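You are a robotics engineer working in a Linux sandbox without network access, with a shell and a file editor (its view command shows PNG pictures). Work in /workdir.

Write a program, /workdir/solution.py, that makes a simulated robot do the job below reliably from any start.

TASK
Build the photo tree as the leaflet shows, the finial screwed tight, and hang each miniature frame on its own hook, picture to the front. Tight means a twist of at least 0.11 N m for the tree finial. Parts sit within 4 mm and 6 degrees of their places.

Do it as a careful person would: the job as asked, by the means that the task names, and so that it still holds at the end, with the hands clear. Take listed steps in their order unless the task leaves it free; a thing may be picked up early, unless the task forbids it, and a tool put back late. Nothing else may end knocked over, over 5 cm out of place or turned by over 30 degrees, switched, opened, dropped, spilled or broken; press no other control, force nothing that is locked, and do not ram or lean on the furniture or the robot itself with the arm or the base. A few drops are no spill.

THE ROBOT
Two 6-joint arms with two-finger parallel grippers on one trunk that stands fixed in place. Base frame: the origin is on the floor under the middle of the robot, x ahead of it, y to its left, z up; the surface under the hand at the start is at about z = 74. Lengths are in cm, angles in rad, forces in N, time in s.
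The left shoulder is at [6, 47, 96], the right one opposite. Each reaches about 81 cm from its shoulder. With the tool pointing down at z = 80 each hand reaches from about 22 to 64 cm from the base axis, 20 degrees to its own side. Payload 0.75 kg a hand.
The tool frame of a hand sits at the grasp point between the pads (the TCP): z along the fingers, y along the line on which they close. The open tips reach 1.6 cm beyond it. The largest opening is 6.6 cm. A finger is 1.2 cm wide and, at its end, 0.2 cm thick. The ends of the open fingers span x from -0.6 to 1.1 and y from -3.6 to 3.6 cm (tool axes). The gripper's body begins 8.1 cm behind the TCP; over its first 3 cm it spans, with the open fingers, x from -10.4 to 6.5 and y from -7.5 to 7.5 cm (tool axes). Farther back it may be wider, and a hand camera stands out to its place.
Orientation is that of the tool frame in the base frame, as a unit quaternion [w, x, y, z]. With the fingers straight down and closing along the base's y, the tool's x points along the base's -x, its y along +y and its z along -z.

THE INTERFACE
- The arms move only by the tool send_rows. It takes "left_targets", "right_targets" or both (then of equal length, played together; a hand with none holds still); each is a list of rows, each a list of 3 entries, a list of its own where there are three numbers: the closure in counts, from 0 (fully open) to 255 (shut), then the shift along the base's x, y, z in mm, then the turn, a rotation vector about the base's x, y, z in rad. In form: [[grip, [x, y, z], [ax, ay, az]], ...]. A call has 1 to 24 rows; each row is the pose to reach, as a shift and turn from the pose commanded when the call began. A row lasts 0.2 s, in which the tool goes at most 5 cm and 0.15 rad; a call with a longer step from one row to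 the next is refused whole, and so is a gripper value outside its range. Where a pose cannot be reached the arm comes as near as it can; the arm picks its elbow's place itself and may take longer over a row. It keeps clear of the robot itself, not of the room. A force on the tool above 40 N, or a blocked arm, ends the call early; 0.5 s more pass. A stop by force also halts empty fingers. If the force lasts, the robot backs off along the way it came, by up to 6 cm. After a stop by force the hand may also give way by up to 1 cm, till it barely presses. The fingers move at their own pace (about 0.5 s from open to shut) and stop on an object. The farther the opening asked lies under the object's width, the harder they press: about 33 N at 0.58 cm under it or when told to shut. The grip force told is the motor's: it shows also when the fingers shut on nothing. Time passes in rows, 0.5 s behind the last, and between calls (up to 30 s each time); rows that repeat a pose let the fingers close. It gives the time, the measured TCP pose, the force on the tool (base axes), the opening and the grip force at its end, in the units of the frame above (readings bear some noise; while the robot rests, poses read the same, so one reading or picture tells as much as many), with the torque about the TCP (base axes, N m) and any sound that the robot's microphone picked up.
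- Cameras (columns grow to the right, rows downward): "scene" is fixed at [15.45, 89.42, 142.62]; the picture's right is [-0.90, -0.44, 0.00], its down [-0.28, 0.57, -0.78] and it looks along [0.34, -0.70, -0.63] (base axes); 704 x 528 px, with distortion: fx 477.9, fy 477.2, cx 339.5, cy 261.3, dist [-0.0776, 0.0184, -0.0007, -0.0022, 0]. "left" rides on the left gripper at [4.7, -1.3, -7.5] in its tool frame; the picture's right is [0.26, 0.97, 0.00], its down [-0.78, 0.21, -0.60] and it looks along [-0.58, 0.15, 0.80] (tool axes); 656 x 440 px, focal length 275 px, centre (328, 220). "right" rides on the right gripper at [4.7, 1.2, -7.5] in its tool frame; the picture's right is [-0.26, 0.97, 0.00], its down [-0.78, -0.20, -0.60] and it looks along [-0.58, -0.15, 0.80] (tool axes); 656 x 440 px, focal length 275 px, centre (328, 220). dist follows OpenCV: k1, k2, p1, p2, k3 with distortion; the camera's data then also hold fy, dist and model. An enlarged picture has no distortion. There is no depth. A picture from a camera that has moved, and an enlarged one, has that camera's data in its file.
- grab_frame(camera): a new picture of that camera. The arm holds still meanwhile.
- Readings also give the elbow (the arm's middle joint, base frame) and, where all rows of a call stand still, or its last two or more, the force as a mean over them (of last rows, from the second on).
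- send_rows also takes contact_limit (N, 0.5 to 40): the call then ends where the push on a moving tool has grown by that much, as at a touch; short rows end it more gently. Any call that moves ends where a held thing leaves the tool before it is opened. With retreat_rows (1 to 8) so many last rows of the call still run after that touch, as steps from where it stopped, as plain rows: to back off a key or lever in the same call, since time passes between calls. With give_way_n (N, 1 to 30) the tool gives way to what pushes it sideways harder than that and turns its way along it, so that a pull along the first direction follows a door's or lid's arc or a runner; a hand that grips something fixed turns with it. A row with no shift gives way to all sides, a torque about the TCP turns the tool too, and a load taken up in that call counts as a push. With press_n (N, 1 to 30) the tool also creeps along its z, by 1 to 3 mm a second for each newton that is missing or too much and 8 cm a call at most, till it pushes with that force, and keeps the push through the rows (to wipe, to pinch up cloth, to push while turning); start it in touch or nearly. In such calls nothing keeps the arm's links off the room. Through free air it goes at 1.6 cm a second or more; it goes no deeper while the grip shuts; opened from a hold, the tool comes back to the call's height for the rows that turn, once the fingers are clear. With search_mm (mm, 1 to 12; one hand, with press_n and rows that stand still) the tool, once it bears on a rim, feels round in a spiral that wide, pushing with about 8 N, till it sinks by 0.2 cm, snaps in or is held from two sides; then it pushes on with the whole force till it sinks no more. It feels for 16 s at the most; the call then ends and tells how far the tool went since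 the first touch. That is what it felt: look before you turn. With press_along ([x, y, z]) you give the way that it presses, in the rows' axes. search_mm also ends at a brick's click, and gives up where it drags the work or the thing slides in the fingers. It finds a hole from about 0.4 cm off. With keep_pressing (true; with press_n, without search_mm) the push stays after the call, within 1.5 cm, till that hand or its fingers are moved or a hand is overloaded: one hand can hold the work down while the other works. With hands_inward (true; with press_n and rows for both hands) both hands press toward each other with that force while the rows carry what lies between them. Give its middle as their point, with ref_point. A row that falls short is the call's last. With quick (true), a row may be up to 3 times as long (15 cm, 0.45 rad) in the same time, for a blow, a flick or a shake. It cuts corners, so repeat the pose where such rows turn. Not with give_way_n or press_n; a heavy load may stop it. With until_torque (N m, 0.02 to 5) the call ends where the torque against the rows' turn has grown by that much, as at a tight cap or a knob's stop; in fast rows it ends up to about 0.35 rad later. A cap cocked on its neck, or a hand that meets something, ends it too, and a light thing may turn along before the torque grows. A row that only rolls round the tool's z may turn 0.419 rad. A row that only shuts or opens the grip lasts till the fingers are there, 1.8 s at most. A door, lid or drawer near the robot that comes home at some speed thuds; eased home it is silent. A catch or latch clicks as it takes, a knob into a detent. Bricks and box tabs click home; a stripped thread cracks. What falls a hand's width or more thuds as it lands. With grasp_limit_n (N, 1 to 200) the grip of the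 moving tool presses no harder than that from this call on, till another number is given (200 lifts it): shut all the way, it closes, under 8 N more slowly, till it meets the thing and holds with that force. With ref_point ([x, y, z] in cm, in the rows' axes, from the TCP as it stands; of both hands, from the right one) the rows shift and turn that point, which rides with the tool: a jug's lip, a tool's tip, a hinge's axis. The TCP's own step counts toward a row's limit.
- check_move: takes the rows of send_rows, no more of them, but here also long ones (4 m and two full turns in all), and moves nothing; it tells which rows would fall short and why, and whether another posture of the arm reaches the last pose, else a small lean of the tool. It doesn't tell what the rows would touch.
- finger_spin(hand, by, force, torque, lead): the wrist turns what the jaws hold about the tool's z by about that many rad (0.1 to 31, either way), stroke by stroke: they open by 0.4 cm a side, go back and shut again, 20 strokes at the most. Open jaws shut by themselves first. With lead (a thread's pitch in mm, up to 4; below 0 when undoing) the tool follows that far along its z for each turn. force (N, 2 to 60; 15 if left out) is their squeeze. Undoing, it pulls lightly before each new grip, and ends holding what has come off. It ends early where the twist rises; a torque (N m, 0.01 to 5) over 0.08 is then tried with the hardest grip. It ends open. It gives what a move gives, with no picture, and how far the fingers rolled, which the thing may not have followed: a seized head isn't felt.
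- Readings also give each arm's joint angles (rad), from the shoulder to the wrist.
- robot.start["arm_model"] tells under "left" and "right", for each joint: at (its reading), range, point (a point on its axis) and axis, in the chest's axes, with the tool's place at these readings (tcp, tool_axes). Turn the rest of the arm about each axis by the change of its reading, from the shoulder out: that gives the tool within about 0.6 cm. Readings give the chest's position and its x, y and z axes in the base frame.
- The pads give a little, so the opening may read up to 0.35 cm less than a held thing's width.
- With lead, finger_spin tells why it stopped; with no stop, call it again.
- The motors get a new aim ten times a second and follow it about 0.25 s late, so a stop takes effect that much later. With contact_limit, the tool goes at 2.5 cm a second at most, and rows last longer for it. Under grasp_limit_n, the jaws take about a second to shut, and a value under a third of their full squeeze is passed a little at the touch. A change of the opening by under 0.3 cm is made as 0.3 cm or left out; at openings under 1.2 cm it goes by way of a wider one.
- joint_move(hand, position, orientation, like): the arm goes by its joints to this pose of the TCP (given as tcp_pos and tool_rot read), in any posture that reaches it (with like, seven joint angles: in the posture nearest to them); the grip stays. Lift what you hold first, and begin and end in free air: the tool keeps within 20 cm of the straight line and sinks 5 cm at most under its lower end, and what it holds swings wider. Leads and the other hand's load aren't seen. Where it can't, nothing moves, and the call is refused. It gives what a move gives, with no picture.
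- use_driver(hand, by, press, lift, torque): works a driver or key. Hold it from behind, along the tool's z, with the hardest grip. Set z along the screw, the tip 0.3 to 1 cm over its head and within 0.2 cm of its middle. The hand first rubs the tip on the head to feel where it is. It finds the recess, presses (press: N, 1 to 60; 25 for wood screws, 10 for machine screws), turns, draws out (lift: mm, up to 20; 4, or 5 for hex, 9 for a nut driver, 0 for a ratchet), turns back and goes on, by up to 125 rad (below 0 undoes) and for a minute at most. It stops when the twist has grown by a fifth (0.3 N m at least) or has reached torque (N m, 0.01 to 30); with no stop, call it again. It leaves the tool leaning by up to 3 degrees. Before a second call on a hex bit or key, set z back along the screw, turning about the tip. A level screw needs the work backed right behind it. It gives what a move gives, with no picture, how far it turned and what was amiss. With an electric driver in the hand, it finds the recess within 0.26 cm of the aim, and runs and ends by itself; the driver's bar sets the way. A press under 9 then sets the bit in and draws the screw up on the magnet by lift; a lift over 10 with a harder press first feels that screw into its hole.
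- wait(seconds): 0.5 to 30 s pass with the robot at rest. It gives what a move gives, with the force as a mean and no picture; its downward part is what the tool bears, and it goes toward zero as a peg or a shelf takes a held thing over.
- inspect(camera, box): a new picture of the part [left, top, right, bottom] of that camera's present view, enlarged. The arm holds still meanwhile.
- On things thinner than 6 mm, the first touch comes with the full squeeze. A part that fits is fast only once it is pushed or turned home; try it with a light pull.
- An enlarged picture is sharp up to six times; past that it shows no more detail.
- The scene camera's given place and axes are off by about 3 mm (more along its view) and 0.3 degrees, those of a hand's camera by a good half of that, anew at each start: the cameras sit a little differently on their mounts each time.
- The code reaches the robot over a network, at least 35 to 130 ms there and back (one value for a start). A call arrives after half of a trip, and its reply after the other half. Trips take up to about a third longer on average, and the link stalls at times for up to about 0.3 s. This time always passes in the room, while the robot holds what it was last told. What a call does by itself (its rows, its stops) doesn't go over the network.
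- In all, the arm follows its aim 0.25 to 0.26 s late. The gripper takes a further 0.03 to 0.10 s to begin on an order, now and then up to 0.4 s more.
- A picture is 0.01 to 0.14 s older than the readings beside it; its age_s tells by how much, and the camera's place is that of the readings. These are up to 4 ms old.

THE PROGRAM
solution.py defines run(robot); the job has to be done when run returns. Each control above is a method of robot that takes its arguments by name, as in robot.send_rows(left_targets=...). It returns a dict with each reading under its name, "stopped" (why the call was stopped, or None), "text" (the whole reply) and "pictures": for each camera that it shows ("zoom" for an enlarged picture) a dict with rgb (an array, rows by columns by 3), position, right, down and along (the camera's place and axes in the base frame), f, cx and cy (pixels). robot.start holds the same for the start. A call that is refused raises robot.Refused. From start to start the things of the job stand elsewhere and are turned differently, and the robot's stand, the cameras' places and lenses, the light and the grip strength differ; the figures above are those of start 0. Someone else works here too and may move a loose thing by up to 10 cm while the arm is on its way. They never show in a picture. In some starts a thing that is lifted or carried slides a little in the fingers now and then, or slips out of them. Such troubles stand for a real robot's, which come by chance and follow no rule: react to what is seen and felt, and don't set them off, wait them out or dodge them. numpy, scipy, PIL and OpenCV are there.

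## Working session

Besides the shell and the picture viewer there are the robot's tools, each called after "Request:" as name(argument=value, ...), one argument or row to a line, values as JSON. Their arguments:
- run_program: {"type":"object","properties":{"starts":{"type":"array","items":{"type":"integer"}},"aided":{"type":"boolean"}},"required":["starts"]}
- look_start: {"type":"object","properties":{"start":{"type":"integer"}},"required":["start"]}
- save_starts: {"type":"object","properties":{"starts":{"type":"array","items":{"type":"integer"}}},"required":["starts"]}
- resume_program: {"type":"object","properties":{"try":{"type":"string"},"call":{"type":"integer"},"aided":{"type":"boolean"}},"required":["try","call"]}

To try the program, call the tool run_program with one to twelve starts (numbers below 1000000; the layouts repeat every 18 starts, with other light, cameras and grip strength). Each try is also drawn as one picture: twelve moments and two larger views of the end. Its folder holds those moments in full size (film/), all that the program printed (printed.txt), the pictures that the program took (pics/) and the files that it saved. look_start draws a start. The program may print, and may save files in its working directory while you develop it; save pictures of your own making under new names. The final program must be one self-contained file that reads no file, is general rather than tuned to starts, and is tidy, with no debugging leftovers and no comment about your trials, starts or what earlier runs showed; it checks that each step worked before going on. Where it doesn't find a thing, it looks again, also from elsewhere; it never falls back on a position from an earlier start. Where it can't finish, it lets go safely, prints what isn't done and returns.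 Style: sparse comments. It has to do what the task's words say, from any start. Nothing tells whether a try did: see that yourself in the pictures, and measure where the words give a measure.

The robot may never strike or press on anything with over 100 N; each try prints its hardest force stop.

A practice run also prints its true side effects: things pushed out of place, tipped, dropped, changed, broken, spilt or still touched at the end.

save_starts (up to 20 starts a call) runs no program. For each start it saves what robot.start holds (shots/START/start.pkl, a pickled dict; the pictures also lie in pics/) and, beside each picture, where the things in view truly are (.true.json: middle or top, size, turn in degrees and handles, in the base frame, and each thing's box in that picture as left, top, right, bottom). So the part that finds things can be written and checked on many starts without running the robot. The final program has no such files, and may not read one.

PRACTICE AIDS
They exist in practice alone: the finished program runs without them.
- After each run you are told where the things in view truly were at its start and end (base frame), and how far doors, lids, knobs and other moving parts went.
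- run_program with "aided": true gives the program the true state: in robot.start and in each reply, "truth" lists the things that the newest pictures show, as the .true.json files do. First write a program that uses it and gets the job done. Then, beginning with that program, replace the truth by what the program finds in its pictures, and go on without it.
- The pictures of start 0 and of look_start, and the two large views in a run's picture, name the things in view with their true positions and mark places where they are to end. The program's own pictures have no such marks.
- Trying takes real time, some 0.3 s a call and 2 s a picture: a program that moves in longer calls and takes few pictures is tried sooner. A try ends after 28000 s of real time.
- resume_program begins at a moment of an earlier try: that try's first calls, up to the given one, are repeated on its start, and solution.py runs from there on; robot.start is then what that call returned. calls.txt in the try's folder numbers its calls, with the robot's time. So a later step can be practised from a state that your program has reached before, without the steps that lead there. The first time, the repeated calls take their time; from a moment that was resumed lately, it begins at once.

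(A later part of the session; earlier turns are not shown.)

```bash
cd /workdir; cat src/a_geom.py src/b_models.py src/c_parts.py
```

```text
"""Builds the photo tree with two soft arms, guided by fitting part models to camera edges."""
import contextlib
import itertools
from functools import cached_property, lru_cache

import cv2
import numpy as np
from scipy.linalg import block_diag
from scipy.optimize import linear_sum_assignment, lsq_linear
from scipy.spatial import ConvexHull, cKDTree
from scipy.spatial.distance import cdist
from scipy.spatial.transform import Rotation

# Lengths are in cm. Poses are 4x4 matrices. A part's own axes: x right, y back, z up.
TABLE = 74.0
X, Y, Z = np.eye(3)
DEG = np.pi / 180
RANDOM = np.random.default_rng(0)


class Trouble(Exception):
    """A step did not work."""


class Stopped(Trouble):
    """The robot ended a move early."""


class Missing(Trouble):
    """A thing is not where it was thought to be."""


# ---------------------------------------------------------------- geometry

def rot(v):
    return cv2.Rodrigues(np.asarray(v, float))[0]


def rotvec(R):
    return Rotation.from_matrix(R[:3, :3]).as_rotvec()


def pose(p=(0, 0, 0), R=None):
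    T = np.eye(4)
    T[:3, 3] = p
    if R is not None:
        T[:3, :3] = R[:3, :3]
    return T


def shift(x=0.0, y=0.0, z=0.0):
    return pose((x, y, z))


def turn(axis, degrees):
    return pose(R=rot(np.asarray(axis) * degrees * DEG))


def inv(T):
    return pose(-T[:3, :3].T @ T[:3, 3], T[:3, :3].T)


def apply(T, P):
    return np.asarray(P, float) @ T[:3, :3].T + T[:3, 3]


def norm(v):
    return np.linalg.norm(v, axis=-1)


def unit(v):
    return v / (norm(v)[..., None] + 1e-12)


def gap(A, B):
    """Shift and turn, in base axes, that lead from pose B to pose A."""
    return np.r_[A[:3, 3] - B[:3, 3], rotvec(A[:3, :3] @ B[:3, :3].T)]


def nudged(T, d):
    return pose(T[:3, 3] + d[:3], rot(d[3:]) @ T[:3, :3])


def skew(v):
    return np.array([[0, -v[2], v[1]], [v[2], 0, -v[0]], [-v[1], v[0], 0]])


def adjoint(T):
    A = np.zeros((6, 6))
    A[:3, :3] = A[3:, 3:] = T[:3, :3]
    A[:3, 3:] = skew(T[:3, 3]) @ T[:3, :3]
    return A


def yaw_of(T):
    return np.arctan2(T[1, 0], T[0, 0]) / DEG


def tilt_of(T):
    return np.arccos(np.clip(T[2, 2], -1, 1)) / DEG


def wrap(degrees, period=360.0):
    return (degrees + period / 2) % period - period / 2


def levelled(T):
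    return pose(T[:3, 3]) @ turn(Z, yaw_of(T))


def plumb(T, pivot):
    """The pose T, levelled about a point of its own if one is given."""
    return T if pivot is None else levelled(T @ pose(pivot)) @ pose(-pivot)


def pointing(p, z, y=None):
    """A pose at p whose z axis runs along z, and whose y axis is as near to y as it can be."""
    z = unit(np.asarray(z, float))
    x = unit(np.cross(np.eye(3)[abs(z).argmin()] if y is None else y, z))
    return pose(p, np.c_[x, np.cross(z, x), z])


def grid(*axes):
    return np.array(list(itertools.product(*axes)), float)


# ---------------------------------------------------------------- shapes

# Mean and spread of each stuff's brightness, redness and yellowness, taking the table as neutral.
STUFFS = {"mark": (-1.0, 0, 0, 0.6, 0.3, 0.3), "table": (-0.1, 0, 0, 0.3, 0.03, 0.04), "wood": (-0.42, 0.15, 0.25, 0.3, 0.04, 0.065),
          "marble": (0.1, -0.02, -0.11, 0.3, 0.03, 0.04), "bark": (-1.0, 0.28, 0.35, 0.22, 0.06, 0.08),
          "iron": (-1.05, -0.01, -0.02, 0.28, 0.07, 0.1), "brass": (-0.55, 0.23, 0.58, 0.3, 0.08, 0.16),
          "steel": (-0.4, -0.03, -0.12, 0.3, 0.04, 0.06), "hand": (-1.3, 0, -0.05, 0.4, 0.07, 0.1),
          "red": (-0.72, 0.75, 0.47, 0.3, 0.18, 0.12), "blue": (-0.69, -0.18, -0.67, 0.3, 0.1, 0.2),
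          "green": (-0.73, -0.41, 0.19, 0.3, 0.15, 0.08), "yellow": (-0.48, 0.21, 0.71, 0.3, 0.05, 0.15),
          "white": (-0.05, -0.01, -0.08, 0.3, 0.03, 0.045), "purple": (-0.56, 0.25, -0.35, 0.3, 0.06, 0.15)}
VIEWS = np.array([(np.sqrt(1 - z * z) * np.cos(2.4 * i), np.sqrt(1 - z * z) * np.sin(2.4 * i), z)
                  for i, z in enumerate(np.linspace(-0.995, 0.995, 240))])


class Solid:
    """A convex piece. Edges of faces whose normal is in `seams` are joints, not outlines."""

    def __init__(self, points, stuff, seams=(), creases=True, drawn=True):
        hull = ConvexHull(points)
        self.points, self.stuff = hull.points[hull.vertices], stuff
        self.triangles = hull.points[hull.simplices]
        self.planes = hull.equations[np.unique(hull.equations.round(4), axis=0, return_index=True)[1]]
        self.edges = []
        normals = hull.equations[:, :3]
        for i, k in itertools.product(range(len(normals) if drawn else 0), range(3)):
            j = hull.neighbors[i, k]
            bend = normals[i] @ normals[j]
            if j > i and bend < 0.9999 and all(max(normals[i] @ s, normals[j] @ s) < 0.999 for s in seams):
                a, b = hull.points[np.delete(hull.simplices[i], k)]
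                self.edges.append(np.r_[a, b, normals[i], normals[j], creases and bend < 0.85])

    def surface(self, spacing):
        out = []
        for corners in self.triangles:
            n = int(norm(corners - np.roll(corners, 1, 0)).max() / spacing) + 1
            ij = np.array(np.triu_indices(n + 1)).T
            out.append(np.c_[ij[:, 0], ij[:, 1] - ij[:, 0], n - ij[:, 1]] / n @ corners)
        P = np.vstack([self.points] + out)
        return P[np.unique(np.floor(P / spacing), axis=0, return_index=True)[1]]


def box(size, centre, stuff, **kw):
    return Solid(grid(*[(-0.5, 0.5)] * 3) * size + centre, stuff, **kw)


def rod(a, b, ra, rb, stuff, n=12, ends=(False, False), **kw):
    a, b = np.array(a, float), np.array(b, float)
    axis = unit(b - a)
    u = unit(np.cross(axis, Y if abs(axis[1]) < 0.9 else X))
    t = (np.arange(n) + 0.5) * 2 * np.pi / n
    ring = np.outer(np.cos(t), u) + np.outer(np.sin(t), np.cross(axis, u))
    seams = [s for s, shown in zip((-axis, axis), ends) if not shown]
    return Solid(np.vstack([a + ra * ring, b + rb * ring]), stuff, seams, **kw)


def wire(points, radius, stuff):
    return [rod(a, b, radius, radius, stuff) for a, b in zip(points, points[1:])]


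def drum(z0, z1, r0, r1, stuff, n=32, ends=(True, True), **kw):
    return rod(Z * z0, Z * z1, r0, r1, stuff, n, ends, **kw)


def lathe(profile, stuff, n):
    t = np.arange(n) * 2 * np.pi / n
    return Solid(np.vstack([np.c_[r * np.cos(t), r * np.sin(t), np.full(n, z)] for r, z in profile]), stuff, creases=False)


def outline(corners, normal):
    """Edges drawn on a face, such as the rim of a hole."""
    corners = np.array(corners, float)
    return [np.r_[a, b, normal, normal, 1] for a, b in zip(corners, np.roll(corners, -1, 0))]


def rectangle(w, d, centre, normal=Z):
    u, v = (X, Y) if abs(normal[2]) else (X, Z)
    corners = [centre + u * i * w / 2 + v * j * d / 2 for i, j in ((1, 1), (-1, 1), (-1, -1), (1, -1))]
    return outline(corners, normal)


class Model:
    def __init__(self, solids, marks=(), spacing=0.5):
        self.solids, self.spacing = solids, spacing
        E = np.array([e for s in solids for e in s.edges] + list(marks)).reshape(-1, 13)
        self.stuff = np.array([list(STUFFS).index(s.stuff) for s in solids for _ in s.edges] + [0] * len(marks), int)
        self.a, self.b, self.n1, self.n2, self.crease = E[:, :3], E[:, 3:6], E[:, 6:9], E[:, 9:12], E[:, 12] > 0
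        self.points = np.vstack([s.points for s in solids])
        self.low, self.high = self.points.min(0), self.points.max(0)
        self.centre = (self.low + self.high) / 2
        self.radius = norm(self.points - self.centre).max()
        self.planes = np.vstack([s.planes for s in solids])
        self.first = np.cumsum([0] + [len(s.planes) for s in solids[:-1]])

    @cached_property
    def cloud(self):
        return np.vstack([s.surface(self.spacing) for s in self.solids])

    def edges_from(self, eye, step):
        """Points `step` rad apart on the edges that face the eye, with each one's direction and edge number."""
        front1, front2 = (((eye - self.a) * n).sum(1) > 0 for n in (self.n1, self.n2))
        k = np.flatnonzero((front1 != front2) | (front1 & front2 & self.crease))
        along = self.b[k] - self.a[k]
        middle = self.a[k] + along / 2 - eye
        length = np.minimum(norm(np.cross(along, unit(middle))) / norm(middle), 800 * step) + 1e-9
        at = np.arange(step / 2, length.sum(), step)
        i = np.searchsorted(np.cumsum(length), at)
        return self.b[k[i]] - along[i] * ((np.cumsum(length)[i] - at) / length[i])[:, None], unit(along[i]), k[i]

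    @cached_property
    def contours(self):
        """From each of the VIEWS: edge points, their directions, the way outward (zero off the outline), their stuff."""
        out = []
        for view in VIEWS:
            eye = self.centre + 100 * view
            P, along, edge = self.edges_from(eye, self.radius / 3000)
            k = np.flatnonzero(~self.hides(eye, P))
            k = k[np.linspace(0, len(k) - 1, 64).astype(int)]
            across = unit(np.cross(along[k], view))
            left, right = (self.hides(eye, 2 * (P[k] + side * across) - eye) for side in (-0.1, 0.1))
            out.append((P[k], along[k], across * (left * 1 - right)[:, None], self.stuff[edge[k]]))
        return [np.array(column) for column in zip(*out)]

    def hides(self, eye, P, grow=0.0, skin=0.03):
        """Which points lie behind or in the model, as seen from the eye (all in the model's axes)."""
        ray = unit(P - eye)
        near = norm(np.cross(self.centre - eye, ray)) < self.radius + 2 * grow
        hidden = np.zeros(len(P), bool)
        if near.any():
            N = self.planes[:, :3]
            start = N @ eye + self.planes[:, 3] - grow + 0.012
            rate = ray[near] @ N.T
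            t = -start / np.where(abs(rate) < 1e-9, 1e-9, rate)
            enter = np.maximum.reduceat(np.where(rate <= -1e-9, t, 0), self.first, 1)
            leave = np.minimum.reduceat(np.where(rate > -1e-9, t, 1e9), self.first, 1)
            reach = norm(P[near] - eye)[:, None] - skin
            hidden[near] = (enter < np.minimum(leave, reach)).any(1)
        return hidden

    def depth(self, P):
        """Roughly how far points lie outside the model (negative inside)."""
        return np.maximum.reduceat(P @ self.planes[:, :3].T + self.planes[:, 3], self.first, 1).min(1)

    def clearance(self, P, limit):
        near = ((P > self.low - limit) & (P < self.high + limit)).all(1)
        return min(limit, self.depth(P[near]).min()) if near.any() else limit


# ---------------------------------------------------------------- the kit and the hands

KNOTS = {"long": ((4.11, 0.82), (11.23, 2.38), (14.0, 2.6)),
         "middle": ((3.08, 0.8), (7.76, 2.38), (9.5, 2.6)),
         "short": ((2.09, 0.73), (4.24, 2.38), (5.0, 2.6))}
TRUNK_TOP, HUB_TOP, FOOT_TOP, BOARD_TOP, BAIL_TOP = 6.3, 1.2, 2.0, 0.6, 7.85
SLOT_Y, SLOT_DEPTH = -4.2, 0.8
TRUNK_SPOTS = {"lower trunk": (9.5, 3.5), "upper trunk": (9.5, 10.5), "threaded trunk": (9.5, -3.5)}
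SEATS = {"long": (-10, 0), "middle": (-4, 4), "short": (2, 8.5)}
HOLDERS = grid((1.05, 9.57), (-8.33, 0, 8.33))[:, ::-1]
PLATE_SPOT = (0, -7.5)
# From the leaflet: each frame's branch and side (-1 is left, seen from the front).
HOOKS = {"red": ("long", -1), "blue": ("long", 1), "green": ("middle", -1), "yellow": ("middle", 1),
         "white": ("short", -1), "purple": ("short", 1)}
# What each piece of the stem goes onto, at what height, and how deep.
STACK = {"lower trunk": ("foot", FOOT_TOP, 1.6), "long": ("lower trunk", TRUNK_TOP, 2.8),
         "upper trunk": ("lower trunk", TRUNK_TOP + HUB_TOP, 1.6), "middle": ("upper trunk", TRUNK_TOP, 2.8),
         "threaded trunk": ("upper trunk", TRUNK_TOP + HUB_TOP, 1.6), "short": ("threaded trunk", TRUNK_TOP, 2.2)}
ORDER = [*STACK, "plate", "finial", *HOOKS]


def tenon(z0, z1):
    square = grid((-1, 1), (-1, 1))
    rings = ((0.45, z0), (0.45, z1 - 0.2), (0.31, z1))
    return Solid(np.vstack([np.c_[square * r, np.full(4, z)] for r, z in rings]), "brass")


def trunk_model(threaded):
    wood = [drum(0, 2.0, 1.094, 1.093, "bark", ends=(True, False)),
            drum(2.0, 3.9, 1.093, 0.978, "bark", ends=(False, False)),
            drum(3.9, TRUNK_TOP, 0.978, 1.086, "bark", ends=(False, True))]
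    stud = [tenon(TRUNK_TOP, 7.47), drum(7.47, 8.47, 0.29, 0.29, "steel", 16, (False, True))]
    return Model(wood + (stud if threaded else [tenon(TRUNK_TOP, 9.1)]), rectangle(0.98, 0.98, 0 * Z, -Z))


def branch_model(knots):
    solids = [box((2.19, 2.19, HUB_TOP), Z * HUB_TOP / 2, "iron")]
    for side in (-1, 1):
        x, z = side * knots[-1][0], knots[-1][1]
        solids += wire([(side * 0.9, 0, 0.6)] + [(side * a, 0, b) for a, b in knots], 0.345, "iron")
        solids += wire([(x, 0, z), (x, -2.2, z), (x, -2.6, z + 0.5)], 0.19, "brass")
    return Model(solids, rectangle(0.98, 0.98, Z * HUB_TOP) + rectangle(0.98, 0.98, 0 * Z, -Z))


def frame_model(colour):
    bail = [(-0.8, 0, 5.8), (-1.0, 0, 6.87), (0, 0, BAIL_TOP), (1.0, 0, 6.87), (0.8, 0, 5.8)]
    return Model([box((5.2, 0.92, 5.8), Z * 2.9, colour)] + wire(bail, 0.11, "brass"),
                 [edge for face in (Y, -Y) for edge in rectangle(4.03, 4.65, 0.46 * face + 2.9 * Z, face)])


def board_model(depth, blocks):
    solids = [box(size, (x, y, BOARD_TOP + size[2] / 2), "wood") for size, (x, y) in blocks]
    return Model([box((25, depth, BOARD_TOP), Z * BOARD_TOP / 2, "wood")] + solids, spacing=0.7)


FOOT = Model([lathe(((6.99, 0), (6.99, 1.86), (6.85, FOOT_TOP)), "marble", 72), tenon(FOOT_TOP, 3.6)],
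             rectangle(6.12, 0.48, np.array([0, SLOT_Y, FOOT_TOP])))
FINIAL = Model([drum(0, 1.11, 0.8, 0.8, "brass", ends=(True, False)), drum(2.95, 3.0, 0.76, 0.7, "brass", ends=(False, True)),
                lathe(((0.8, 1.11), (1.29, 1.49), (1.29, 2.54), (0.7, 3.0)), "brass", 32)], spacing=0.3)
PLATE = Model([box((6.0, 0.36, 2.8), Z * 1.4, "brass")])
PLAIN_TRUNK, THREADED_TRUNK = trunk_model(False), trunk_model(True)
BRANCHES = {name: branch_model(knots) for name, knots in KNOTS.items()}
FRAMES = {colour: frame_model(colour) for colour in HOOKS}
BRANCH_BOARD = board_model(31, [((1.55, 1.55, 1.2), at) for at in SEATS.values()])
FRAME_BOARD = board_model(24, [((6.4, 2.2, 0.97), at) for at in HOLDERS] + [((7.2, 1.6, 0.8), PLATE_SPOT)])

FINGER = np.array([[.81, 0, 1.65], [-.17, 0, 1.62], [.81, .19, 1.65], [-.17, .19, 1.62],
                   [2.3, .52, -4], [-2.6, .67, -5], [1.92, 2.72, -4], [-2.6, 3.0, -5]])
KNUCKLE = np.array([[x, y, z] for y in (0.6, 2.9) for x, z in (
    (2.0, -3.9), (2.7, -4.3), (3.0, -5.0), (2.8, -5.7), (2.0, -8.1), (-3.6, -8.1), (-3.0, -4.6))])
PINCH = np.array([0.32, 0.0, 1.15])
OPEN = 6.59
PALM = [box((6.6, 15.0, 3.0), (0.2, 0, -9.6), "hand", drawn=False),
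        box((7.0, 7.0, 8.0), (0, 0, -14.5), "hand", drawn=False),
        box((8.4, 5.2, 6.0), (-6.2, 0, -11.1), "hand", drawn=False)]


@lru_cache(maxsize=None)
def finger_model(opening):
    return Model([Solid((shape + Y * opening / 2) * (1, side, 1), "hand", creases=False, drawn=shape is FINGER)
                  for side in (-1, 1) for shape in (FINGER, KNUCKLE)], spacing=0.8)


@lru_cache(maxsize=None)
def palm_model(side):
    return Model(PALM + [box((3.2, 2.4, 2.6), (5.0, -1.35 * side, -8.2), "hand", drawn=False)], spacing=1.2)


LINK = Model([drum(-4, 36, 4.5, 4.5, "hand", 8, drawn=False)])
PLATFORM = Model([box((45, 126, 23), (-5.2, 0, 71.5), "hand", drawn=False)])
TABLE_TOP = Model([box((122, 74, 14), (0, 37, -7), "table", drawn=False)])
# The space behind the frame board, where the leaflet leans, from the middle of the table's front edge.
LEAFLET = Model([Solid(np.array([(x, y, z) for x in (-6, 61) for y, z in ((39, 0), (74, 0), (50, 28), (74, 28))]),
                       "mark", drawn=False)])
```

```bash
cd /workdir; cat src/d_state.py src/h_plan.py src/g_site.py
```

```text
# ---------------------------------------------------------------- what is known, and how well

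class Belief:
    """One Kalman filter over the poses of all things and the hidden errors of arms and cameras."""

    def __init__(self):
        self.nodes, self.cov = [], np.zeros((0, 0))

    def add(self, node, sigma):
        self.nodes.append(node)
        self.cov = block_diag(self.cov, np.diag(np.square(sigma)))
        return slice(len(self.cov) - len(sigma), len(self.cov))

    def root(self):
        power, axes = np.linalg.eigh(self.cov)
        return axes * np.sqrt(np.maximum(power, 0))

    def nudge(self, d):
        for node in self.nodes:
            node.nudge(d[node.at])

    def fade(self, at, keep, sigma):
        self.cov[at] *= keep
        self.cov[:, at] *= keep
        self.cov[at, at] += np.diag(np.square(sigma))


def spread(across, up, lean, spin):
    return np.array([across, across, up, lean * DEG, lean * DEG, spin * DEG])


class Thing:
    """A part or a camera. Its pose is kept relative to what carries it; from a pivot of the carrier it hangs plumb."""

    def __init__(self, belief, name, model, parent, local, sigma):
        self.belief, self.name, self.model, self.parent, self.local = belief, name, model, parent, local
        self.at, self.pivot, self.white = belief.add(self, sigma), None, None

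    @property
    def base(self):
        return plumb(self.parent.T, self.pivot) if self.parent else np.eye(4)

    @property
    def T(self):
        return self.base @ self.local

    def axes(self):
        return adjoint(pose(self.T[:3, 3], self.base))

    def jacobian(self):
        """The twist about the base's origin that a change of the filter's state gives to this thing."""
        J = self.parent.jacobian() if self.parent else np.zeros((6, len(self.belief.cov)))
        if self.pivot is not None:
            J[:3] -= skew(apply(self.parent.T, self.pivot))[:, :2] @ J[3:5]
            J[3:5] = 0
        J[:, self.at] += self.axes()
        return J

    def nudge(self, d):
        self.local = nudged(self.local, d)

    def put(self, parent, local, sigma, pivot=None):
        self.parent, self.local, self.pivot = parent, local, pivot
        self.belief.fade(self.at, 0, sigma)

    def loosen(self, sigma, pivot=None):
        """Add doubt, along the carrier's axes; it may have turned about the pivot, a point of the carrier."""
        A = (np.eye(6) if pivot is None else adjoint(pose(pivot - self.local[:3, 3]))) * sigma
        self.belief.cov[self.at, self.at] += A @ A.T

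    def pass_to(self, parent, sigma):
        """Change the carrier, keeping the pose and what is known of it."""
        J = self.jacobian() - parent.jacobian()
        self.parent, self.local, self.pivot = parent, inv(parent.T) @ self.T, None
        F = np.eye(J.shape[1])
        F[self.at] = np.linalg.solve(self.axes(), J)
        self.belief.cov = F @ self.belief.cov @ F.T
        self.loosen(sigma)

    def doubt(self, other, point):
        """Standard deviation, in the worst direction, of one of its points relative to another thing."""
        J = np.c_[np.eye(3), -skew(apply(self.T, point))] @ (self.jacobian() - other.jacobian())
        return np.sqrt(np.linalg.eigvalsh(J @ self.belief.cov @ J.T)[-1])


# ---------------------------------------------------------------- grasps and where parts may rest

BACK_OFF = 4.5


class Grasp:
    """A tool pose in a part's axes. A positive pitch puts the hand's camera on the lower side."""

    def __init__(self, point, closing, down, pitch, width, cost, spare=1.6, pinch=PINCH):
        self.T = pointing(point, down, closing) @ turn(Y, -pitch) @ pose(-pinch)
        self.width, self.cost, self.wide = width, cost, min(width + spare, OPEN)


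class Berth:
    """A seat, in its owner's axes, with the shifts that lead a part from there into free air."""

    def __init__(self, kind, owner, seat, way, cost=0.0, depth=0.0, pivot=None):
        self.kind, self.owner, self.seat, self.shifts, self.cost, self.depth = kind, owner, seat, way, cost, depth
        self.pivot, self.back = pivot, 2.6 if kind == "stud" else BACK_OFF

    @property
    def base(self):
        return plumb(self.owner.T, self.pivot)

    @property
    def T(self):
        return self.base @ self.seat

    @property
    def way(self):
        return [self.base @ pose(d) @ self.seat for d in self.shifts]


def peg(owner, seat, depth, cost=0.0):
    return Berth("peg", owner, seat, [Z * (depth + 2.0)], cost, depth)


def stud(trunk):
    """The finial slides half way down its stud before the thread takes."""
    return Berth("stud", trunk, shift(z=TRUNK_TOP + HUB_TOP + 0.5), [Z * 2.0], depth=0.5)


def hook(branch, side):
    x, z = KNOTS[branch.name][-1]
    prong, way = np.array([side * x, -1.3, z]), [Z * 1.05, np.array([0, -3.4, 1.05])]
    return Berth("hook", branch, pose(prong - Z * 7.415), way, pivot=prong)


def around(axis, start, step=15):
    return [rot(axis * a * DEG) @ start for a in range(0, 360, step)]


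def trunk_grasps(part):
    height = 7.15 if part.model is THREADED_TRUNK else 7.7
    out = [Grasp(Z * height, c, -Z, p, 0.9, abs(p - 25) / 25) for c in around(Z, X, 90) for p in range(-45, 61, 10)]
    if tilt_of(part.T) > 30:
        across = unit(np.cross(part.T[2, :3], Z))
        out += [Grasp(Z * 5.0, c, -Z, p, 2.05, 1.5) for c in (across, -across) for p in range(-90, 91, 8)]
    return out


def branch_grasps(part):
    out = [Grasp(Z * 0.78, c, -Z, p, 2.19, abs(p - 5) / 25) for c in (Y, -Y) for p in range(-40, 41, 10)]
    (x0, z0), (x1, z1), _ = KNOTS[part.name]
    for side, share in itertools.product((-1, 1), (0.3, 0.55)):
        along = unit(np.array([side * (x1 - x0), 0, z1 - z0]))
        point = np.array([side * x0, 0, z0]) + share * np.array([side * (x1 - x0), 0, z1 - z0])
        out += [Grasp(point, way * c, np.cross(c, along), p, 0.69, 3 + share + abs(p) / 60, 1.3)
                for c in around(along, Y) for way in (-1, 1) for p in (-40, -20, 0, 20, 40)]
    return out


def finial_grasps(part):
    start = unit(np.cross(part.T[2, :3], Z)) if tilt_of(part.T) > 20 else X
    return [Grasp(Z * 2.0, c, -Z, p, 2.56, min(abs(p) / 15, 2), pinch=Z * 0.7)
            for c in around(Z, start, 30) for p in range(-180, 180, 6)]


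def edge_grasps(height, width, cost):
    return [Grasp(Z * height, -way * X, -Z, way * p, width, cost + min(abs(p - 40) / 40, 2) + (way < 0) * 0.5)
            for way in (1, -1) for p in range(-180, 180, 6)]


def frame_grasps(part):
    return edge_grasps(4.6, 5.2, 0) + edge_grasps(3.6, 5.2, 0.5)


def plate_grasps(part):
    faces = [Grasp((x, 0, 2.15), c, -Z, p, 0.36, 1.5) for x in (-2, 0, 2) for c in (Y, -Y) for p in range(-45, 46, 15)]
    return edge_grasps(2.05, 6.0, 0) + faces


def foot_grasps(part):
    sides = [(c, 0.9, 0) for c in around(Z, X, 90)] + [(c, 1.2, 6) for c in around(Z, unit(X + Y), 90)]
    return [Grasp(Z * 2.85, c, -Z, p, width, cost + abs(p) / 30) for c, width, cost in sides for p in range(-40, 61, 10)]


def grasps_of(part):
    """The grasps for a part as it lies, raised a little where the fingertips would reach under it."""
    kinds = {"trunk": trunk_grasps, "branch": branch_grasps, "finial": finial_grasps, "frame": frame_grasps,
             "plate": plate_grasps, "foot": foot_grasps}
    grasps, up = kinds[part.kind](part), part.T[2, :3]
    floor = (part.model.points @ up).min() + 0.14
    for grasp in grasps:
        lack = floor - (apply(grasp.T, finger_model(round(grasp.wide, 1)).points) @ up).min()
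        if 0 < lack < 0.65:
            grasp.T, grasp.cost = pose(up * lack) @ grasp.T, grasp.cost + 4 * lack
    return grasps


class Planner:
    """Finds the grasps and resting places by which a part gets from where it is to one of its goals."""

    def __init__(self, site, part, holder=None):
        self.part, self.holder = part, holder
        self.rooms = {arm: Room(site, arm, [part]) for arm in site.arms}
        for arm, room in self.rooms.items():
            other = site.other(arm)
            room.other = other.balls(other.parked())
        self.options = [(arm, grasp) for arm in site.arms for grasp in grasps_of(part)]
        if holder:
            self.options.append((holder, holder.grasp))
            holder.grasp.T = inv(part.local)

    def rough(self, berth):
        """The cost of each grasp at this berth, from reach and the table alone."""
        cost = np.empty(len(self.options))
        for arm in self.rooms:
            mine = np.array([a is arm for a, _ in self.options])
            G = np.array([g.T for a, g in self.options if a is arm])
            tool = berth.T @ G
            strain = np.max([arm.strain(T) for T in (tool, tool @ shift(z=-berth.back), berth.way[-1] @ G)], 0).min(-1)
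            lowest = (tool[:, 2, :3] @ palm_model(arm.side).points.T).min(1) + tool[:, 2, 3]
            cost[mine] = np.where((lowest > TABLE + 0.3) & (tool[:, 2, 2] < 0.55), strain + 6 * np.maximum(tool[:, 2, 2], 0), np.inf)
        return cost + berth.cost + np.array([g.cost for _, g in self.options]) / 2

    def squeeze(self, berth, arm, grasp):
        """The added cost for tight room at this berth, infinite where the hand does not fit."""
        room, tool = self.rooms[arm], berth.T @ grasp.T
        wide, shut = finger_model(round(grasp.wide, 1)), finger_model(round(grasp.width, 1))
        tips, body, held = 0.6, 1.5, arm is self.holder and grasp is arm.grasp
        for model in (wide, palm_model(arm.side)):
            if not held and model.clearance(apply(inv(grasp.T), self.part.model.cloud), 1) < 0.08:
                return np.inf
        poses = [(wide, tool @ shift(z=-back)) for back in (0, 1, 2, berth.back)]
        for a, b in zip([berth.T] + berth.way, berth.way):
            poses += [(shut, (a + (b - a) * t) @ grasp.T) for t in (0.5, 1)]
        tools = np.array([T for _, T in poses])
        if np.isinf(arm.strain(tools).max(0)).all():
            return np.inf
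        for (model, T), angles in zip(poses, arm.angles(tools)):
            tips, body = min(tips, room.clearance(model, T, 0.6)), min(body, room.body(angles[0], 1.5))
            if tips < 0.08 - 0.15 * held or body < 0.25 - 0.15 * held:
                return np.inf
        return 3 * (0.6 - tips) + 2 * (1.5 - body)

    def plan(self, start, goals, stops=(), hops=1):
        """The first arm and grasp, the berth to bring the part to, and the whole cost. None if there is no way."""
        berths = ([start] if start else []) + list(goals) + list(stops)
        first, last = int(bool(start)), int(bool(start)) + len(goals)
        cost, checked = np.array([self.rough(b) for b in berths]), set()
        held = np.r_[np.full(len(self.options) - 1, np.inf), 0]
        for _ in range(1500):
            taken, left = [cost[0] if start else held], []
            for _ in range(hops):
                left.append(taken[-1] + cost)
                arrival = left[-1][last:].min(1, initial=np.inf)[:, None] + 4
                taken.append((arrival + cost[last:]).min(0, initial=np.inf))
            hop = int(np.argmin([total[first:last].min() for total in left]))
            b = first + left[hop][first:last].min(1).argmin()
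            if not np.isfinite(left[hop][b].min()):
                return None
            edges, whole = [], left[hop][b].min()
            for k in range(hop, -1, -1):
                g, target = left[k][b].argmin(), b
                b = last + (left[k - 1][last:].min(1) + cost[last:, g]).argmin() if k else 0
                edges += [(target, g)] + ([(b, g)] if k or start else [])
            fresh = [edge for edge in edges if edge not in checked]
            if not fresh:
                return *self.options[g], berths[target], whole
            for b, g in fresh:
                cost[b, g] += self.squeeze(berths[b], *self.options[g])
                checked.add((b, g))
        return None


# ---------------------------------------------------------------- the workplace

RESTS = np.array([(heading, -1.3, 2.75, 0, 1.1, 0) for heading in (0.7, 1.4, 0, -0.7)])
WORK_AREA = np.vstack([grid(range(28, 70, 4), range(-50, 56, 4), [77]), grid((36, 40), range(-10, 25, 4), range(76, 104, 3))])


class Room:
    """What one arm has to keep clear of, as things stand now."""

    def __init__(self, site, arm, without=()):
        self.arm, self.table = arm, inv(site.table.T)
        things = [t for t in site.things if t not in without and t is not arm.held]
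        self.clouds = [apply(t.T, t.model.cloud) for t in things]
        self.centres = np.array([apply(t.T, t.model.centre) for t in things]).reshape(-1, 3)
        self.radii = np.array([t.model.radius for t in things])
        self.coarse = np.vstack([c[::7] for c in self.clouds] + [np.zeros(3)])
        self.slabs = [(TABLE_TOP, shift(z=-10 * bool(site.lost)) @ self.table), (LEAFLET, self.table), (PLATFORM, np.eye(4))]
        other = site.other(arm)
        self.other = other.balls(other.true_angles(other.q))

    def to_things(self, model, T, limit):
        near = np.flatnonzero(norm(self.centres - apply(T, model.centre)) < self.radii + model.radius + limit)
        return model.clearance(apply(inv(T), np.vstack([self.clouds[i] for i in near])), limit) if len(near) else limit

    def clearance(self, model, T, limit):
        to_slabs = min(slab.clearance(apply(back @ T, model.cloud), limit) for slab, back in self.slabs)
        return min(self.to_things(model, T, limit), to_slabs)

    def body(self, angles, limit):
        """Clearance of the palm and the links in this posture."""
        centres, radii = self.arm.balls(angles)
        to_other = (cdist(centres, self.other[0]) - radii[:, None] - self.other[1]).min() - 2
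        centres, radii = centres[5:-3], radii[5:-3]
        to_things = (cdist(centres, self.coarse).min(1) - radii).min()
        to_slabs = min((slab.depth(apply(back, centres)) - radii).min() for slab, back in self.slabs)
        palm = self.clearance(palm_model(self.arm.side), self.arm.chain(angles)[0], limit)
        return min(palm, to_other, to_things, to_slabs)

    def freedom(self, angles, opening, limit=2.0):
        """Clearance of the whole arm with what it holds."""
        T, held = self.arm.chain(angles)[0], self.arm.held
        least = min(self.body(angles, limit), self.clearance(finger_model(round(opening, 1)), T, limit))
        return min(least, self.clearance(held.model, T @ held.local, limit)) if held else least

    def inset(self, angles):
        """How far behind the table's edge the held part is: should it slip, it is to land on the table."""
        held = self.arm.held
        return apply(self.table @ self.arm.chain(angles)[0] @ held.local, held.model.centre)[1] if held else np.inf

    def route(self, start, goal, opening):
        """Postures that lead freely from one posture to another, found by growing a tree from each end."""
        ends = np.array([start, goal])
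        tight = np.array([self.freedom(q, opening) for q in ends])
        inset = min(4, *map(self.inset, ends)) - 1

        def free(a, b):
            """The share of the straight way from a to b that is free."""
            n = int(norm((b - a) * LEVER) / 1.2) + 1
            for i in range(1, n + 1):
                q = a + (b - a) * i / n
                needed = min(1.5, (tight - 0.2 - 0.15 * abs(tight) + 0.12 * norm((ends - q) * LEVER)).min())
                if self.inset(q) < inset or self.freedom(q, opening) < needed:
                    return (i - 1) / n
            return 1

        def advance(a, b):
            """Postures from a toward b, as far as the way is free. The wrist passes straight with the other joints still."""
            stops, path = [b], [a]
            if a[4] * b[4] < 0:
                straight = a + (b - a) * a[4] / (a[4] - b[4])
                stops = [straight + np.eye(6)[4] * np.copysign(0.22, q[4]) for q in (a, b)] + stops
            for stop in stops:
                share = free(path[-1], stop)
                if share < 1:
                    return path[1:] + [path[-1] + (stop - path[-1]) * share * (stop[4] * path[-1][4] > 0)]
                path.append(stop)
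            return path[1:]

        def grow(tree, target):
            branch = tree[norm((np.array([path[-1] for path in tree]) - target) * LEVER).argmin()]
            tree.append(branch + advance(branch[-1], target))
            return tree[-1]

        trees = [[[start]], [[goal]]]
        for k in range(1500):
            inset -= 0.02
            near = grow(trees[k % 2], self.detour(ends, min(3 + k / 10, 14)) if k else goal)
            far = grow(trees[1 - k % 2], near[-1])
            if far[-1] is near[-1]:
                path, out = (near + far[-2::-1])[::1 - 2 * (k % 2)], [start]
                while len(path) > 1:
                    ways = ((i, advance(path[0], path[i])) for i in range(len(path) - 1, 1, -1))
                    i, way = next(((i, way) for i, way in ways if way[-1] is path[i]), (1, path[1:2]))
                    out, path = out + way, path[i:]
                return out[1:]
        raise Trouble(f"no free way for the {self.arm.name} arm")

    def detour(self, ends, scatter):
        while True:
            q = ends[0] + (ends[1] - ends[0]) * np.clip(RANDOM.uniform(-0.7, 1.7), 0, 1)
            T = self.arm.chain(q)[0]
            away = Z * RANDOM.uniform(-0.3, 2) - T[:3, 2] * RANDOM.uniform(0, 1)
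            T = nudged(T, scatter * (np.r_[away, 0, 0, 0] + RANDOM.normal(size=6) * spread(0.6, 0.3, 1.5, 3)))
            options = self.arm.angles(T)[np.isfinite(self.arm.strain(T))]
            if len(options):
                return options[norm(options - q).argmin()]


class Site:
    """The robot, its cameras and the things whose places are known."""

    def __init__(self, robot):
        self.robot, self.belief, self.things, self.lost = robot, Belief(), [], []
        self.arms = self.left, self.right = [Arm(robot, self.belief, name) for name in ("left", "right")]
        shot = robot.start["pictures"]["scene"]
        self.scene = Thing(self.belief, "scene", None, None, camera_pose(shot), spread(0.35, 0.35, 0.3, 0.3))
        self.lenses = {name: Lens(robot.start["pictures"][name], eye)
                       for name, eye in (("scene", self.scene), ("left", self.left.camera), ("right", self.right.camera))}
        self.table = Thing(self.belief, "table", None, None, pose((20, 0, TABLE)) @ turn(Z, -90), np.zeros(6))
        self.choose_rests(WORK_AREA)

    def other(self, arm):
        return self.right if arm is self.left else self.left

    def add(self, kind, name, model):
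        """A thing whose place is not known yet."""
        thing = Thing(self.belief, name, model, None, np.eye(4), np.zeros(6))
        thing.kind, thing.berth, thing.tumbled = kind, None, False
        self.lost.append(thing)
        return thing

    def lose(self, thing):
        if thing in self.things:
            self.things.remove(thing)
            self.lost.append(thing)

    def place(self, thing, parent, local, sigma, berth=None):
        thing.put(parent, local, sigma, berth and berth.pivot)
        thing.berth = berth
        if thing in self.lost:
            self.lost.remove(thing)
            self.things.append(thing)

    def lens(self, eye):
        """The camera's plain view as it is now, without taking a picture."""
        lens = self.lenses[eye.name]
        lens.T, lens.blockers = eye.T, [shape for arm in self.arms for shape in arm.outline(eye)]
        return lens

    def shoot(self, eye, points=None, margin=0.6):
        """A picture: the whole view, or one enlarged round these points. None if they are out of view."""
        lens = self.lens(eye)
        middle, size = lens.size / 2, lens.size
        if points is not None:
            u, z = lens.project(points)
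            if not ((z > 2) & (u > 0).all(1) & (u < size).all(1)).any():
                return None
            low, high = np.clip(u[z > 2].min(0), 0, size), np.clip(u[z > 2].max(0), 0, size)
            size = size * np.clip(((high - low + 2 * margin * lens.f / z[z > 2].mean()) / size).max(), 1 / 6, 1)
            middle = np.clip((low + high) / 2, size / 2, lens.size - size / 2)
        if points is None and eye is not self.scene:
            shot = self.robot.grab_frame(camera=eye.name)["pictures"][eye.name]
        else:
            corners = np.r_[middle - size / 2, middle + size / 2].round().astype(int).tolist()
            shot = self.robot.inspect(camera=eye.name, box=corners)["pictures"]["zoom"]
        if eye.parent:
            eye.parent.refine(camera_pose(shot) @ inv(eye.parent.mount), 4)
        return Picture(shot, eye, lens.blockers)

    def look(self, eye, points=None, margin=0.6, without=()):
        """Take a picture and fit all known things to it. Returns the sights of those in view."""
        picture = self.shoot(eye, points, margin)
        things = [t for t in self.things if t not in without]
        return fit(self.belief, picture, things, things) if picture else {}

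    def go(self, arm, goal, opening=None):
        """Move the arm by a free way to these joint readings."""
        if arm.astray:
            arm.swing(arm.q)
        path = Room(self, arm).route(arm.true_angles(arm.q), arm.true_angles(goal), max(opening or 0, arm.opening))
        path = [q - (arm.true_angles(q) - q) for q in path[:-1]] + [goal]
        if opening:
            arm.count = round(np.interp(opening, *COUNTS))
        last = ([arm.q] + path)[-2]
        slow = min(2.0 / (norm((goal - last) * LEVER) + 1e-6), 0.5)
        arm.drive([q for q in path[:-1] for _ in range(2)] + [goal + (last - goal) * slow * k for k in (1, 0.3, 0)])

    def travel(self, arm, T, later=(), opening=None):
        """Move the tool to this pose, in a posture that suits the later poses too."""
        cost = np.minimum(arm.strain(np.array([T, *later])), 20).max(0) + 0.15 * norm(arm.angles(T) - arm.q)
        self.go(arm, arm.posture(T, cost.argmin()), opening)

    def gaze(self, target, distance, arms=None, heading=None):
        """Bring a hand's camera to look down at the target between its fingers. Returns that camera, if any can."""
        options, arms = [], [arm for arm in arms or self.arms if not arm.held]
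        for arm, (yaw, pitch) in itertools.product(arms, grid(range(-180, 180, 20), range(-25, 36, 10))):
            R, ray = facing(yaw, pitch), apply(arm.camera.local, distance * unit(np.array([0, -0.3, 1])))
            T = pose(target - R[:3, :3] @ ray, R)
            aside = 0 if heading is None else abs(wrap(yaw - heading)) / 30
            options.append((arm.strain(T)[0] + abs(pitch + 5) / 20 + aside, arm, T))
        for cost, arm, T in sorted(options, key=lambda option: option[0])[:40]:
            room = Room(self, arm)
            room.other = self.other(arm).balls(self.other(arm).parked())
            if cost < 20 and room.freedom(arm.angles(T)[0], OPEN) > 1.9:
                self.park(self.other(arm))
                self.go(arm, arm.posture(T, 0), OPEN)
                return arm.camera

    def choose_rests(self, points):
        """Let each arm rest, folded, where it hides the fewest of these points from the scene camera."""
        lens = self.lens(self.scene)
        for arm in self.arms:
            scores = []
            for q in RESTS:
                lens.blockers = arm.outline(self.scene, q)
                scores.append(lens.shows(points).mean() - 0.01 * abs(q[0] - 0.7))
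            arm.rest = RESTS[np.argmax(scores)]

    def park(self, arm):
        if abs(arm.q - arm.parked()).max() > 0.15:
            self.go(arm, arm.rest)
```

```bash
cd /workdir; sed -n 1,290p src/j_job.py
```

```text
# ---------------------------------------------------------------- handling

STROKE = 4.2
BAIL = Z * BAIL_TOP
STEADY = {"trunk": [0], "branch": [0, 61], "finial": [0, 90], "frame": [-90], "plate": [-90]}
SLIDE = np.array([0.25, 0.01, 0.25, 0.2 * DEG, 3 * DEG, 0.2 * DEG])


def close_to(thing, point, radius):
    """The points of a thing's surface near a point of its own, in base axes."""
    cloud = thing.model.cloud if thing.model else point[None]
    return apply(thing.T, cloud[norm(cloud - point) < radius])


class Handler(Finder):
    """Takes parts and sets them down, watching them as it does."""

    def watch(self, arm, points, needed, wide=True):
        """Measure from where the arm is: the whole view, then the region round the points from both cameras."""
        if arm.held:
            arm.held.loosen(SLIDE, PINCH)
        for doubt in (0.6, 2, 0):
            views = [self.look(arm.camera)] if wide else []
            views.append(self.look(arm.camera, points))
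            if self.lens(self.scene).shows(points).mean() > 0.3:
                views.append(self.look(self.scene, points))
            marks = {thing: [view[thing].match.mean() for view in views if thing in view and len(view[thing].P) > 14] for thing in needed}
            weak, wide = [thing for thing in needed if min(marks[thing], default=1) < 0.35], True
            if not weak:
                break
            note("WEAK", [(t.name, np.round(marks[t], 2)) for t in weak])  #D
            for thing in weak:
                if thing is arm.held:
                    thing.loosen(3 * doubt * SLIDE, PINCH)
                else:
                    self.unsettle(thing, doubt)
        for thing in weak:
            if np.mean(marks[thing]) < 0.42:
                raise Missing(thing)
        return {thing: min(mark, default=9) for thing, mark in marks.items()}  #D

    def unsettle(self, thing, amount):
        """Allow that a thing has moved: within its play if it is in the tree, else with what it stands on."""
        if thing in self.tree():
            self.stir(1.2 * amount, 3 * amount)
            thing.loosen(amount * spread(0.1, 0.15, 1, 3))
        elif thing.kind in ("board", "foot"):
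            thing.loosen(amount * spread(0.5, 0, 0, 3))
        else:
            thing.loosen(amount * spread(0.6, 0.15, 2, 6))
            if thing.parent in (self.branch_board, self.frame_board):
                self.unsettle(thing.parent, amount / 2)

    def tree(self):
        """The parts that the foot carries."""
        things = [self.foot]
        for thing in things:
            things += [t for t in self.things if t.parent is thing]
        return things[1:]

    def stir(self, lean, spin):
        """The pieces of the stem have play, and may have moved within it."""
        for thing in self.tree():
            if thing.name in STACK:
                thing.loosen(spread(0.005, 0.01 * lean, lean, spin))
            elif thing.kind == "frame":
                thing.loosen(spread(0.02, 0, 1.5 * lean, spin), apply(thing.local, BAIL))

    def twists(self):
        return wrap(np.array([yaw_of(self.parts[name].T) for name in KNOTS]) - yaw_of(self.foot.T))

    def follow_tree(self, arm):
        """A frame's weight can tip the stem over to the end of its play, or back."""
        self.stir(2, 1.5)
        self.look(self.scene, np.vstack([outline_of(thing) for thing in self.tree()]))
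        self.look(arm.camera)
        note("tree", np.round((inv(self.foot.T) @ self.parts["finial"].T)[:2, 3], 2), self.twists())  #D

    def grip(self, arm, part, grasp, way, back=BACK_OFF, squeeze=200):
        """Close the hand on a part where it rests; `way` are the poses it is to have afterwards."""
        self.park(self.other(arm))
        self.travel(arm, part.T @ grasp.T @ shift(z=-back), [T @ grasp.T for T in [part.T, *way]], grasp.wide)
        self.unsettle(part, 0.4)
        for ahead, within, tries in ((2.4, 0.2, 2), (0, 0.12, 6)):
            before = apply(part.T @ grasp.T, PINCH)
            match = self.watch(arm, close_to(part, apply(grasp.T, PINCH), 4.5), [part])
            note("confirm", part.name, f"{match.get(part, 0):.2f}", np.round(10 * (apply(part.T @ grasp.T, PINCH) - before), 1))  #D
            if norm(apply(part.T @ grasp.T, PINCH) - before) > 0.8:
                raise Trouble(f"the {part.name} has moved")
            arm.settle(part.T @ grasp.T @ shift(z=-ahead), within, tries=tries)
        miss = gap(arm.T, part.T @ grasp.T)  #D
        arm.jaws(0, grasp_limit_n=squeeze)
        note("gripped", part.name, arm.opening, grasp.width, mm(miss))  #D
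        if not -0.4 < arm.opening - grasp.width < 0.3:
            self.let_go(arm, grasp.wide, back)
            raise Missing(part)

    def take(self, arm, part, grasp, berth):
        self.grip(arm, part, grasp, berth.way, berth.back)
        part.pass_to(arm, spread(0.1, 0.1, 1.5, 1.5))
        arm.held, arm.grasp, tool = part, grasp, arm.T
        if berth.kind == "hook":
            self.unhook(arm, berth)
        else:
            arm.line(pose(berth.owner.T[:3, :3] @ berth.shifts[0]) @ tool, 0.8)
            if berth.owner in (self.branch_board, self.frame_board):
                self.unsettle(berth.owner, 0.2)
        local = part.local  #D
        match = self.watch(arm, outline_of(part), [part]).get(part, 0)
        note("in hand", part.name, f"{match:.2f}", mm(gap(part.local, local)))  #D
        if part.tumbled:
            self.read_face(part, self.shoot(arm.camera, outline_of(part)))

    def unhook(self, arm, berth):
        lift, out = berth.shifts
        for _ in range(4):
            arm.settle(self.tool_for(arm, berth, lift), 0.2, apply(arm.held.local, BAIL), 2)
            self.follow_tree(arm)
            self.measure(arm, berth, BAIL, False)
            if self.offset(arm, berth, BAIL)[2] > 0.75:
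                break
        arm.line(self.tool_for(arm, berth, out), 0.8)

    def let_go(self, arm, opening, back=BACK_OFF):
        arm.jaws(opening)
        arm.held = None
        arm.line(arm.T @ shift(z=-back))

    def leave(self, arm, berth, sigma):
        part = arm.held
        self.place(part, berth.owner, berth.seat, sigma, berth)
        self.let_go(arm, arm.grasp.wide, berth.back)
        if berth.kind == "hook":
            self.follow_tree(arm)
        match = self.watch(arm, outline_of(part), [part]).get(part, 0)
        note("left", part.name, f"{match:.2f}", mm(gap(part.local, berth.seat)))  #D

    def tool_for(self, arm, berth, d):
        """The tool pose that holds the part shifted by d from its seat."""
        return berth.base @ pose(d) @ berth.seat @ inv(arm.held.local)

    def approach(self, arm, berth):
        seated = self.tool_for(arm, berth, 0 * Z)
        self.travel(arm, self.tool_for(arm, berth, berth.shifts[-1]), [seated, seated @ shift(z=-berth.back)])

    def offset(self, arm, berth, point=0 * Z):
        return gap(inv(berth.base) @ arm.held.T @ pose(point), berth.seat @ pose(point))

    def measure(self, arm, berth, point, wide=True):
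        """Look at a point of the held part and at the place where it is to go."""
        part, local = arm.held, arm.held.local
        points = np.vstack([close_to(part, point, 3.3), close_to(berth.owner, apply(berth.seat, point), 3.3)])
        match = self.watch(arm, points, [part, berth.owner], wide)
        note("measure", f"{match.get(part, 0):.2f} {match.get(berth.owner, 0):.2f}", mm(self.offset(arm, berth)), "slid", mm(gap(part.local, local)), f"doubt {part.doubt(berth.owner, point):.3f}")  #D

    def sink(self, arm, berth, aside, step=0.4):
        """Lower the part toward its seat till it stops."""
        stalls, height = 0, self.offset(arm, berth)[2]
        while stalls < 2 and height > -0.3:
            before = height
            arm.line(self.tool_for(arm, berth, aside + Z * (height - step)), 0.4, touching=True)
            height = self.offset(arm, berth)[2]
            stalls = stalls + 1 + (height < 0.15) if before - height < 0.1 else 0
            note("  down", mm(self.offset(arm, berth)), arm.reply[arm.name + "_wrist_force"])  #D

    def insert(self, arm, berth, within=0.06):
        """Slide the held part down onto a tenon or into a slot. If it catches, try a little to each side."""
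        part, depth = arm.held, berth.depth
        self.approach(arm, berth)
        self.measure(arm, berth, 0 * Z)
        for aside in 0.07 * np.array([0 * X, 0 * X, X, Y, -X, -Y, 0 * X]):
            arm.settle(self.tool_for(arm, berth, Z * (depth + 0.45)), 0.15, part.local[:3, 3], 3)
            self.measure(arm, berth, 0 * Z, False)
            arm.settle(self.tool_for(arm, berth, aside + Z * (depth + 0.15)), within, part.local[:3, 3], 8, (1, 1, 2.5))
            note("ready", mm(self.offset(arm, berth)))  #D
            self.sink(arm, berth, aside)
            self.measure(arm, berth, 0 * Z, False)
            if self.offset(arm, berth)[2] < max(0.2, depth - 0.9):
                return
        raise Trouble(f"the {part.name} does not go in")

    def hang(self, arm, berth):
        lift, out = berth.shifts
        self.approach(arm, berth)
        self.stir(0.7, 1)
        self.measure(arm, berth, BAIL - Z)
        for d, within in ((out + Y * 0.9, 0.15), (lift, 0.2), (Z * 0.15, 0.15)):
            arm.settle(self.tool_for(arm, berth, d), within, apply(arm.held.local, BAIL), 4)
            self.stir(0.2, 0.3)
            self.measure(arm, berth, BAIL - Z, False)
            if (abs(self.offset(arm, berth, BAIL)[:3] - d) > (0.45, 0.7, 0.5)).any():
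                raise Trouble(f"the {arm.held.name} frame misses its hook")

    def lay(self, arm, berth):
        self.approach(arm, berth)
        self.measure(arm, berth, 0 * Z)
        arm.settle(self.tool_for(arm, berth, Z * 0.5), 0.2, arm.held.local[:3, 3], 3)
        self.sink(arm, berth, 0 * Z)

    def set_down(self, arm, berth):
        how, doubt = {"hook": (self.hang, spread(0.15, 0.1, 0.5, 4)),
                      "table": (self.lay, spread(0.3, 0.1, 2, 4))}.get(berth.kind, (self.insert, spread(0.05, 0.15, 1.5, 3)))
        try:
            how(arm, berth)
        except Trouble:
            if arm.holds() and norm(self.offset(arm, berth)[:3]) < norm(berth.shifts[-1]) - 0.5:
                start = self.offset(arm, berth)[:3] * (1, 1, 0)
                for d in berth.shifts:
                    arm.line(self.tool_for(arm, berth, start + d), 0.8)
            raise
        self.leave(arm, berth, doubt)


# ---------------------------------------------------------------- the job

def in_way(model, T, sweep, margin):
    return any(FOOT.clearance(apply(inv(at) @ T, model.cloud), margin) < margin for at in sweep)


class Job(Handler):
    def __init__(self, robot):
        super().__init__(robot)
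        self.surveyed, self.site, self.done = False, None, []

    def plan(self, part, goals, stops):
        holder = next((arm for arm in self.arms if arm.held is part), None)
        start = None if holder else self.berth_of(part)
        planner = Planner(self, part, holder)
        found = planner.plan(start, goals)
        if not found or found[-1] > 8:
            stops += self.stops_for(part)
            found = planner.plan(start, goals, stops, 4)
        return found

    def bring(self, part, goals):
        """Get the part into a hand that can put it at one of the goals. Returns that arm and goal."""
        stops = []
        for _ in range(10):
            found = self.plan(part, goals, stops)
            if not found:
                raise Trouble(f"no way to handle the {part.name}")
            arm, grasp, berth, cost = found
            note("plan", part.name, arm.name, "goal" if berth in goals else (berth.kind, np.round(berth.T[:3, 3], 1)), np.round(grasp.T[:3, 1:3].T.ravel(), 2), f"{cost:.1f}")  #D
            if arm.held is not part:
                self.take(arm, part, grasp, self.berth_of(part))
                snap(self, part.name + " in hand")  #D
            elif berth in goals:
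                return arm, berth
            else:
                self.set_down(arm, berth)
        raise Trouble(f"the {part.name} does not get to its place")

    def berth_of(self, part):
        if part.berth:
            return Berth(part.berth.kind, part.parent, part.local, part.berth.shifts, pivot=part.pivot)
        return Berth("table", self.table, inv(self.table.T) @ part.T, [Z * 3.0])

    def free_spots(self, part, avoid=(), count=50):
        """Places on the table for the part, clear of other things and of the foot at the poses to avoid."""
        room, spots = Room(self, self.left, [part]), []
        rests = [rest_on(part.model, turn(X, tilt)) for tilt in STEADY[part.kind]]
        for i in range(1500):
            seat = shift(*RANDOM.uniform((-50, 5), (50, 36))) @ turn(Z, RANDOM.uniform(0, 360)) @ rests[i % len(rests)]
            T = self.table.T @ seat
            if (len(spots) < count and apply(seat, part.model.points)[:, 1].min() > 1 and room.to_things(part.model, T, 2.5) >= 2.5
                    and room.slabs[1][0].clearance(apply(seat, part.model.points), 2) >= 2 and not in_way(part.model, T, avoid, 4)):
                spots.append(Berth("table", self.table, seat, [Z * 3.0], 0.5))
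        return spots

    def stops_for(self, part):
        """Where the part may wait for another grip."""
        board, turns, stops = self.frame_board, (np.eye(4), turn(Z, 180)), []
        if part.kind == "frame":
            stops = [hook(self.parts[name], side) for name, side in HOOKS.values()]
            stops += [peg(board, shift(*at, BOARD_TOP) @ R, 1.0, 0.5) for at in HOLDERS for R in turns]
            others = np.array([apply(t.T, t.model.centre) for t in self.things if t.kind == "frame" and t is not part])
            stops = [stop for stop in stops if norm(others - apply(stop.T, part.model.centre)).min() > 4]
        if part.kind == "plate":
            stops = [peg(board, shift(*PLATE_SPOT, BOARD_TOP) @ R, 0.8) for R in turns]
        return stops + (self.free_spots(part) if part.tumbled or not stops else [])

    def goals_for(self, name):
        parts = self.parts
        if name in HOOKS:
            return [hook(parts[HOOKS[name][0]], HOOKS[name][1])]
        if name == "plate":
            return [peg(self.foot, shift(0, SLOT_Y, FOOT_TOP - SLOT_DEPTH), SLOT_DEPTH)]
        if name == "finial":
            return [stud(parts["threaded trunk"])]
        owner, height, depth = STACK[name]
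```

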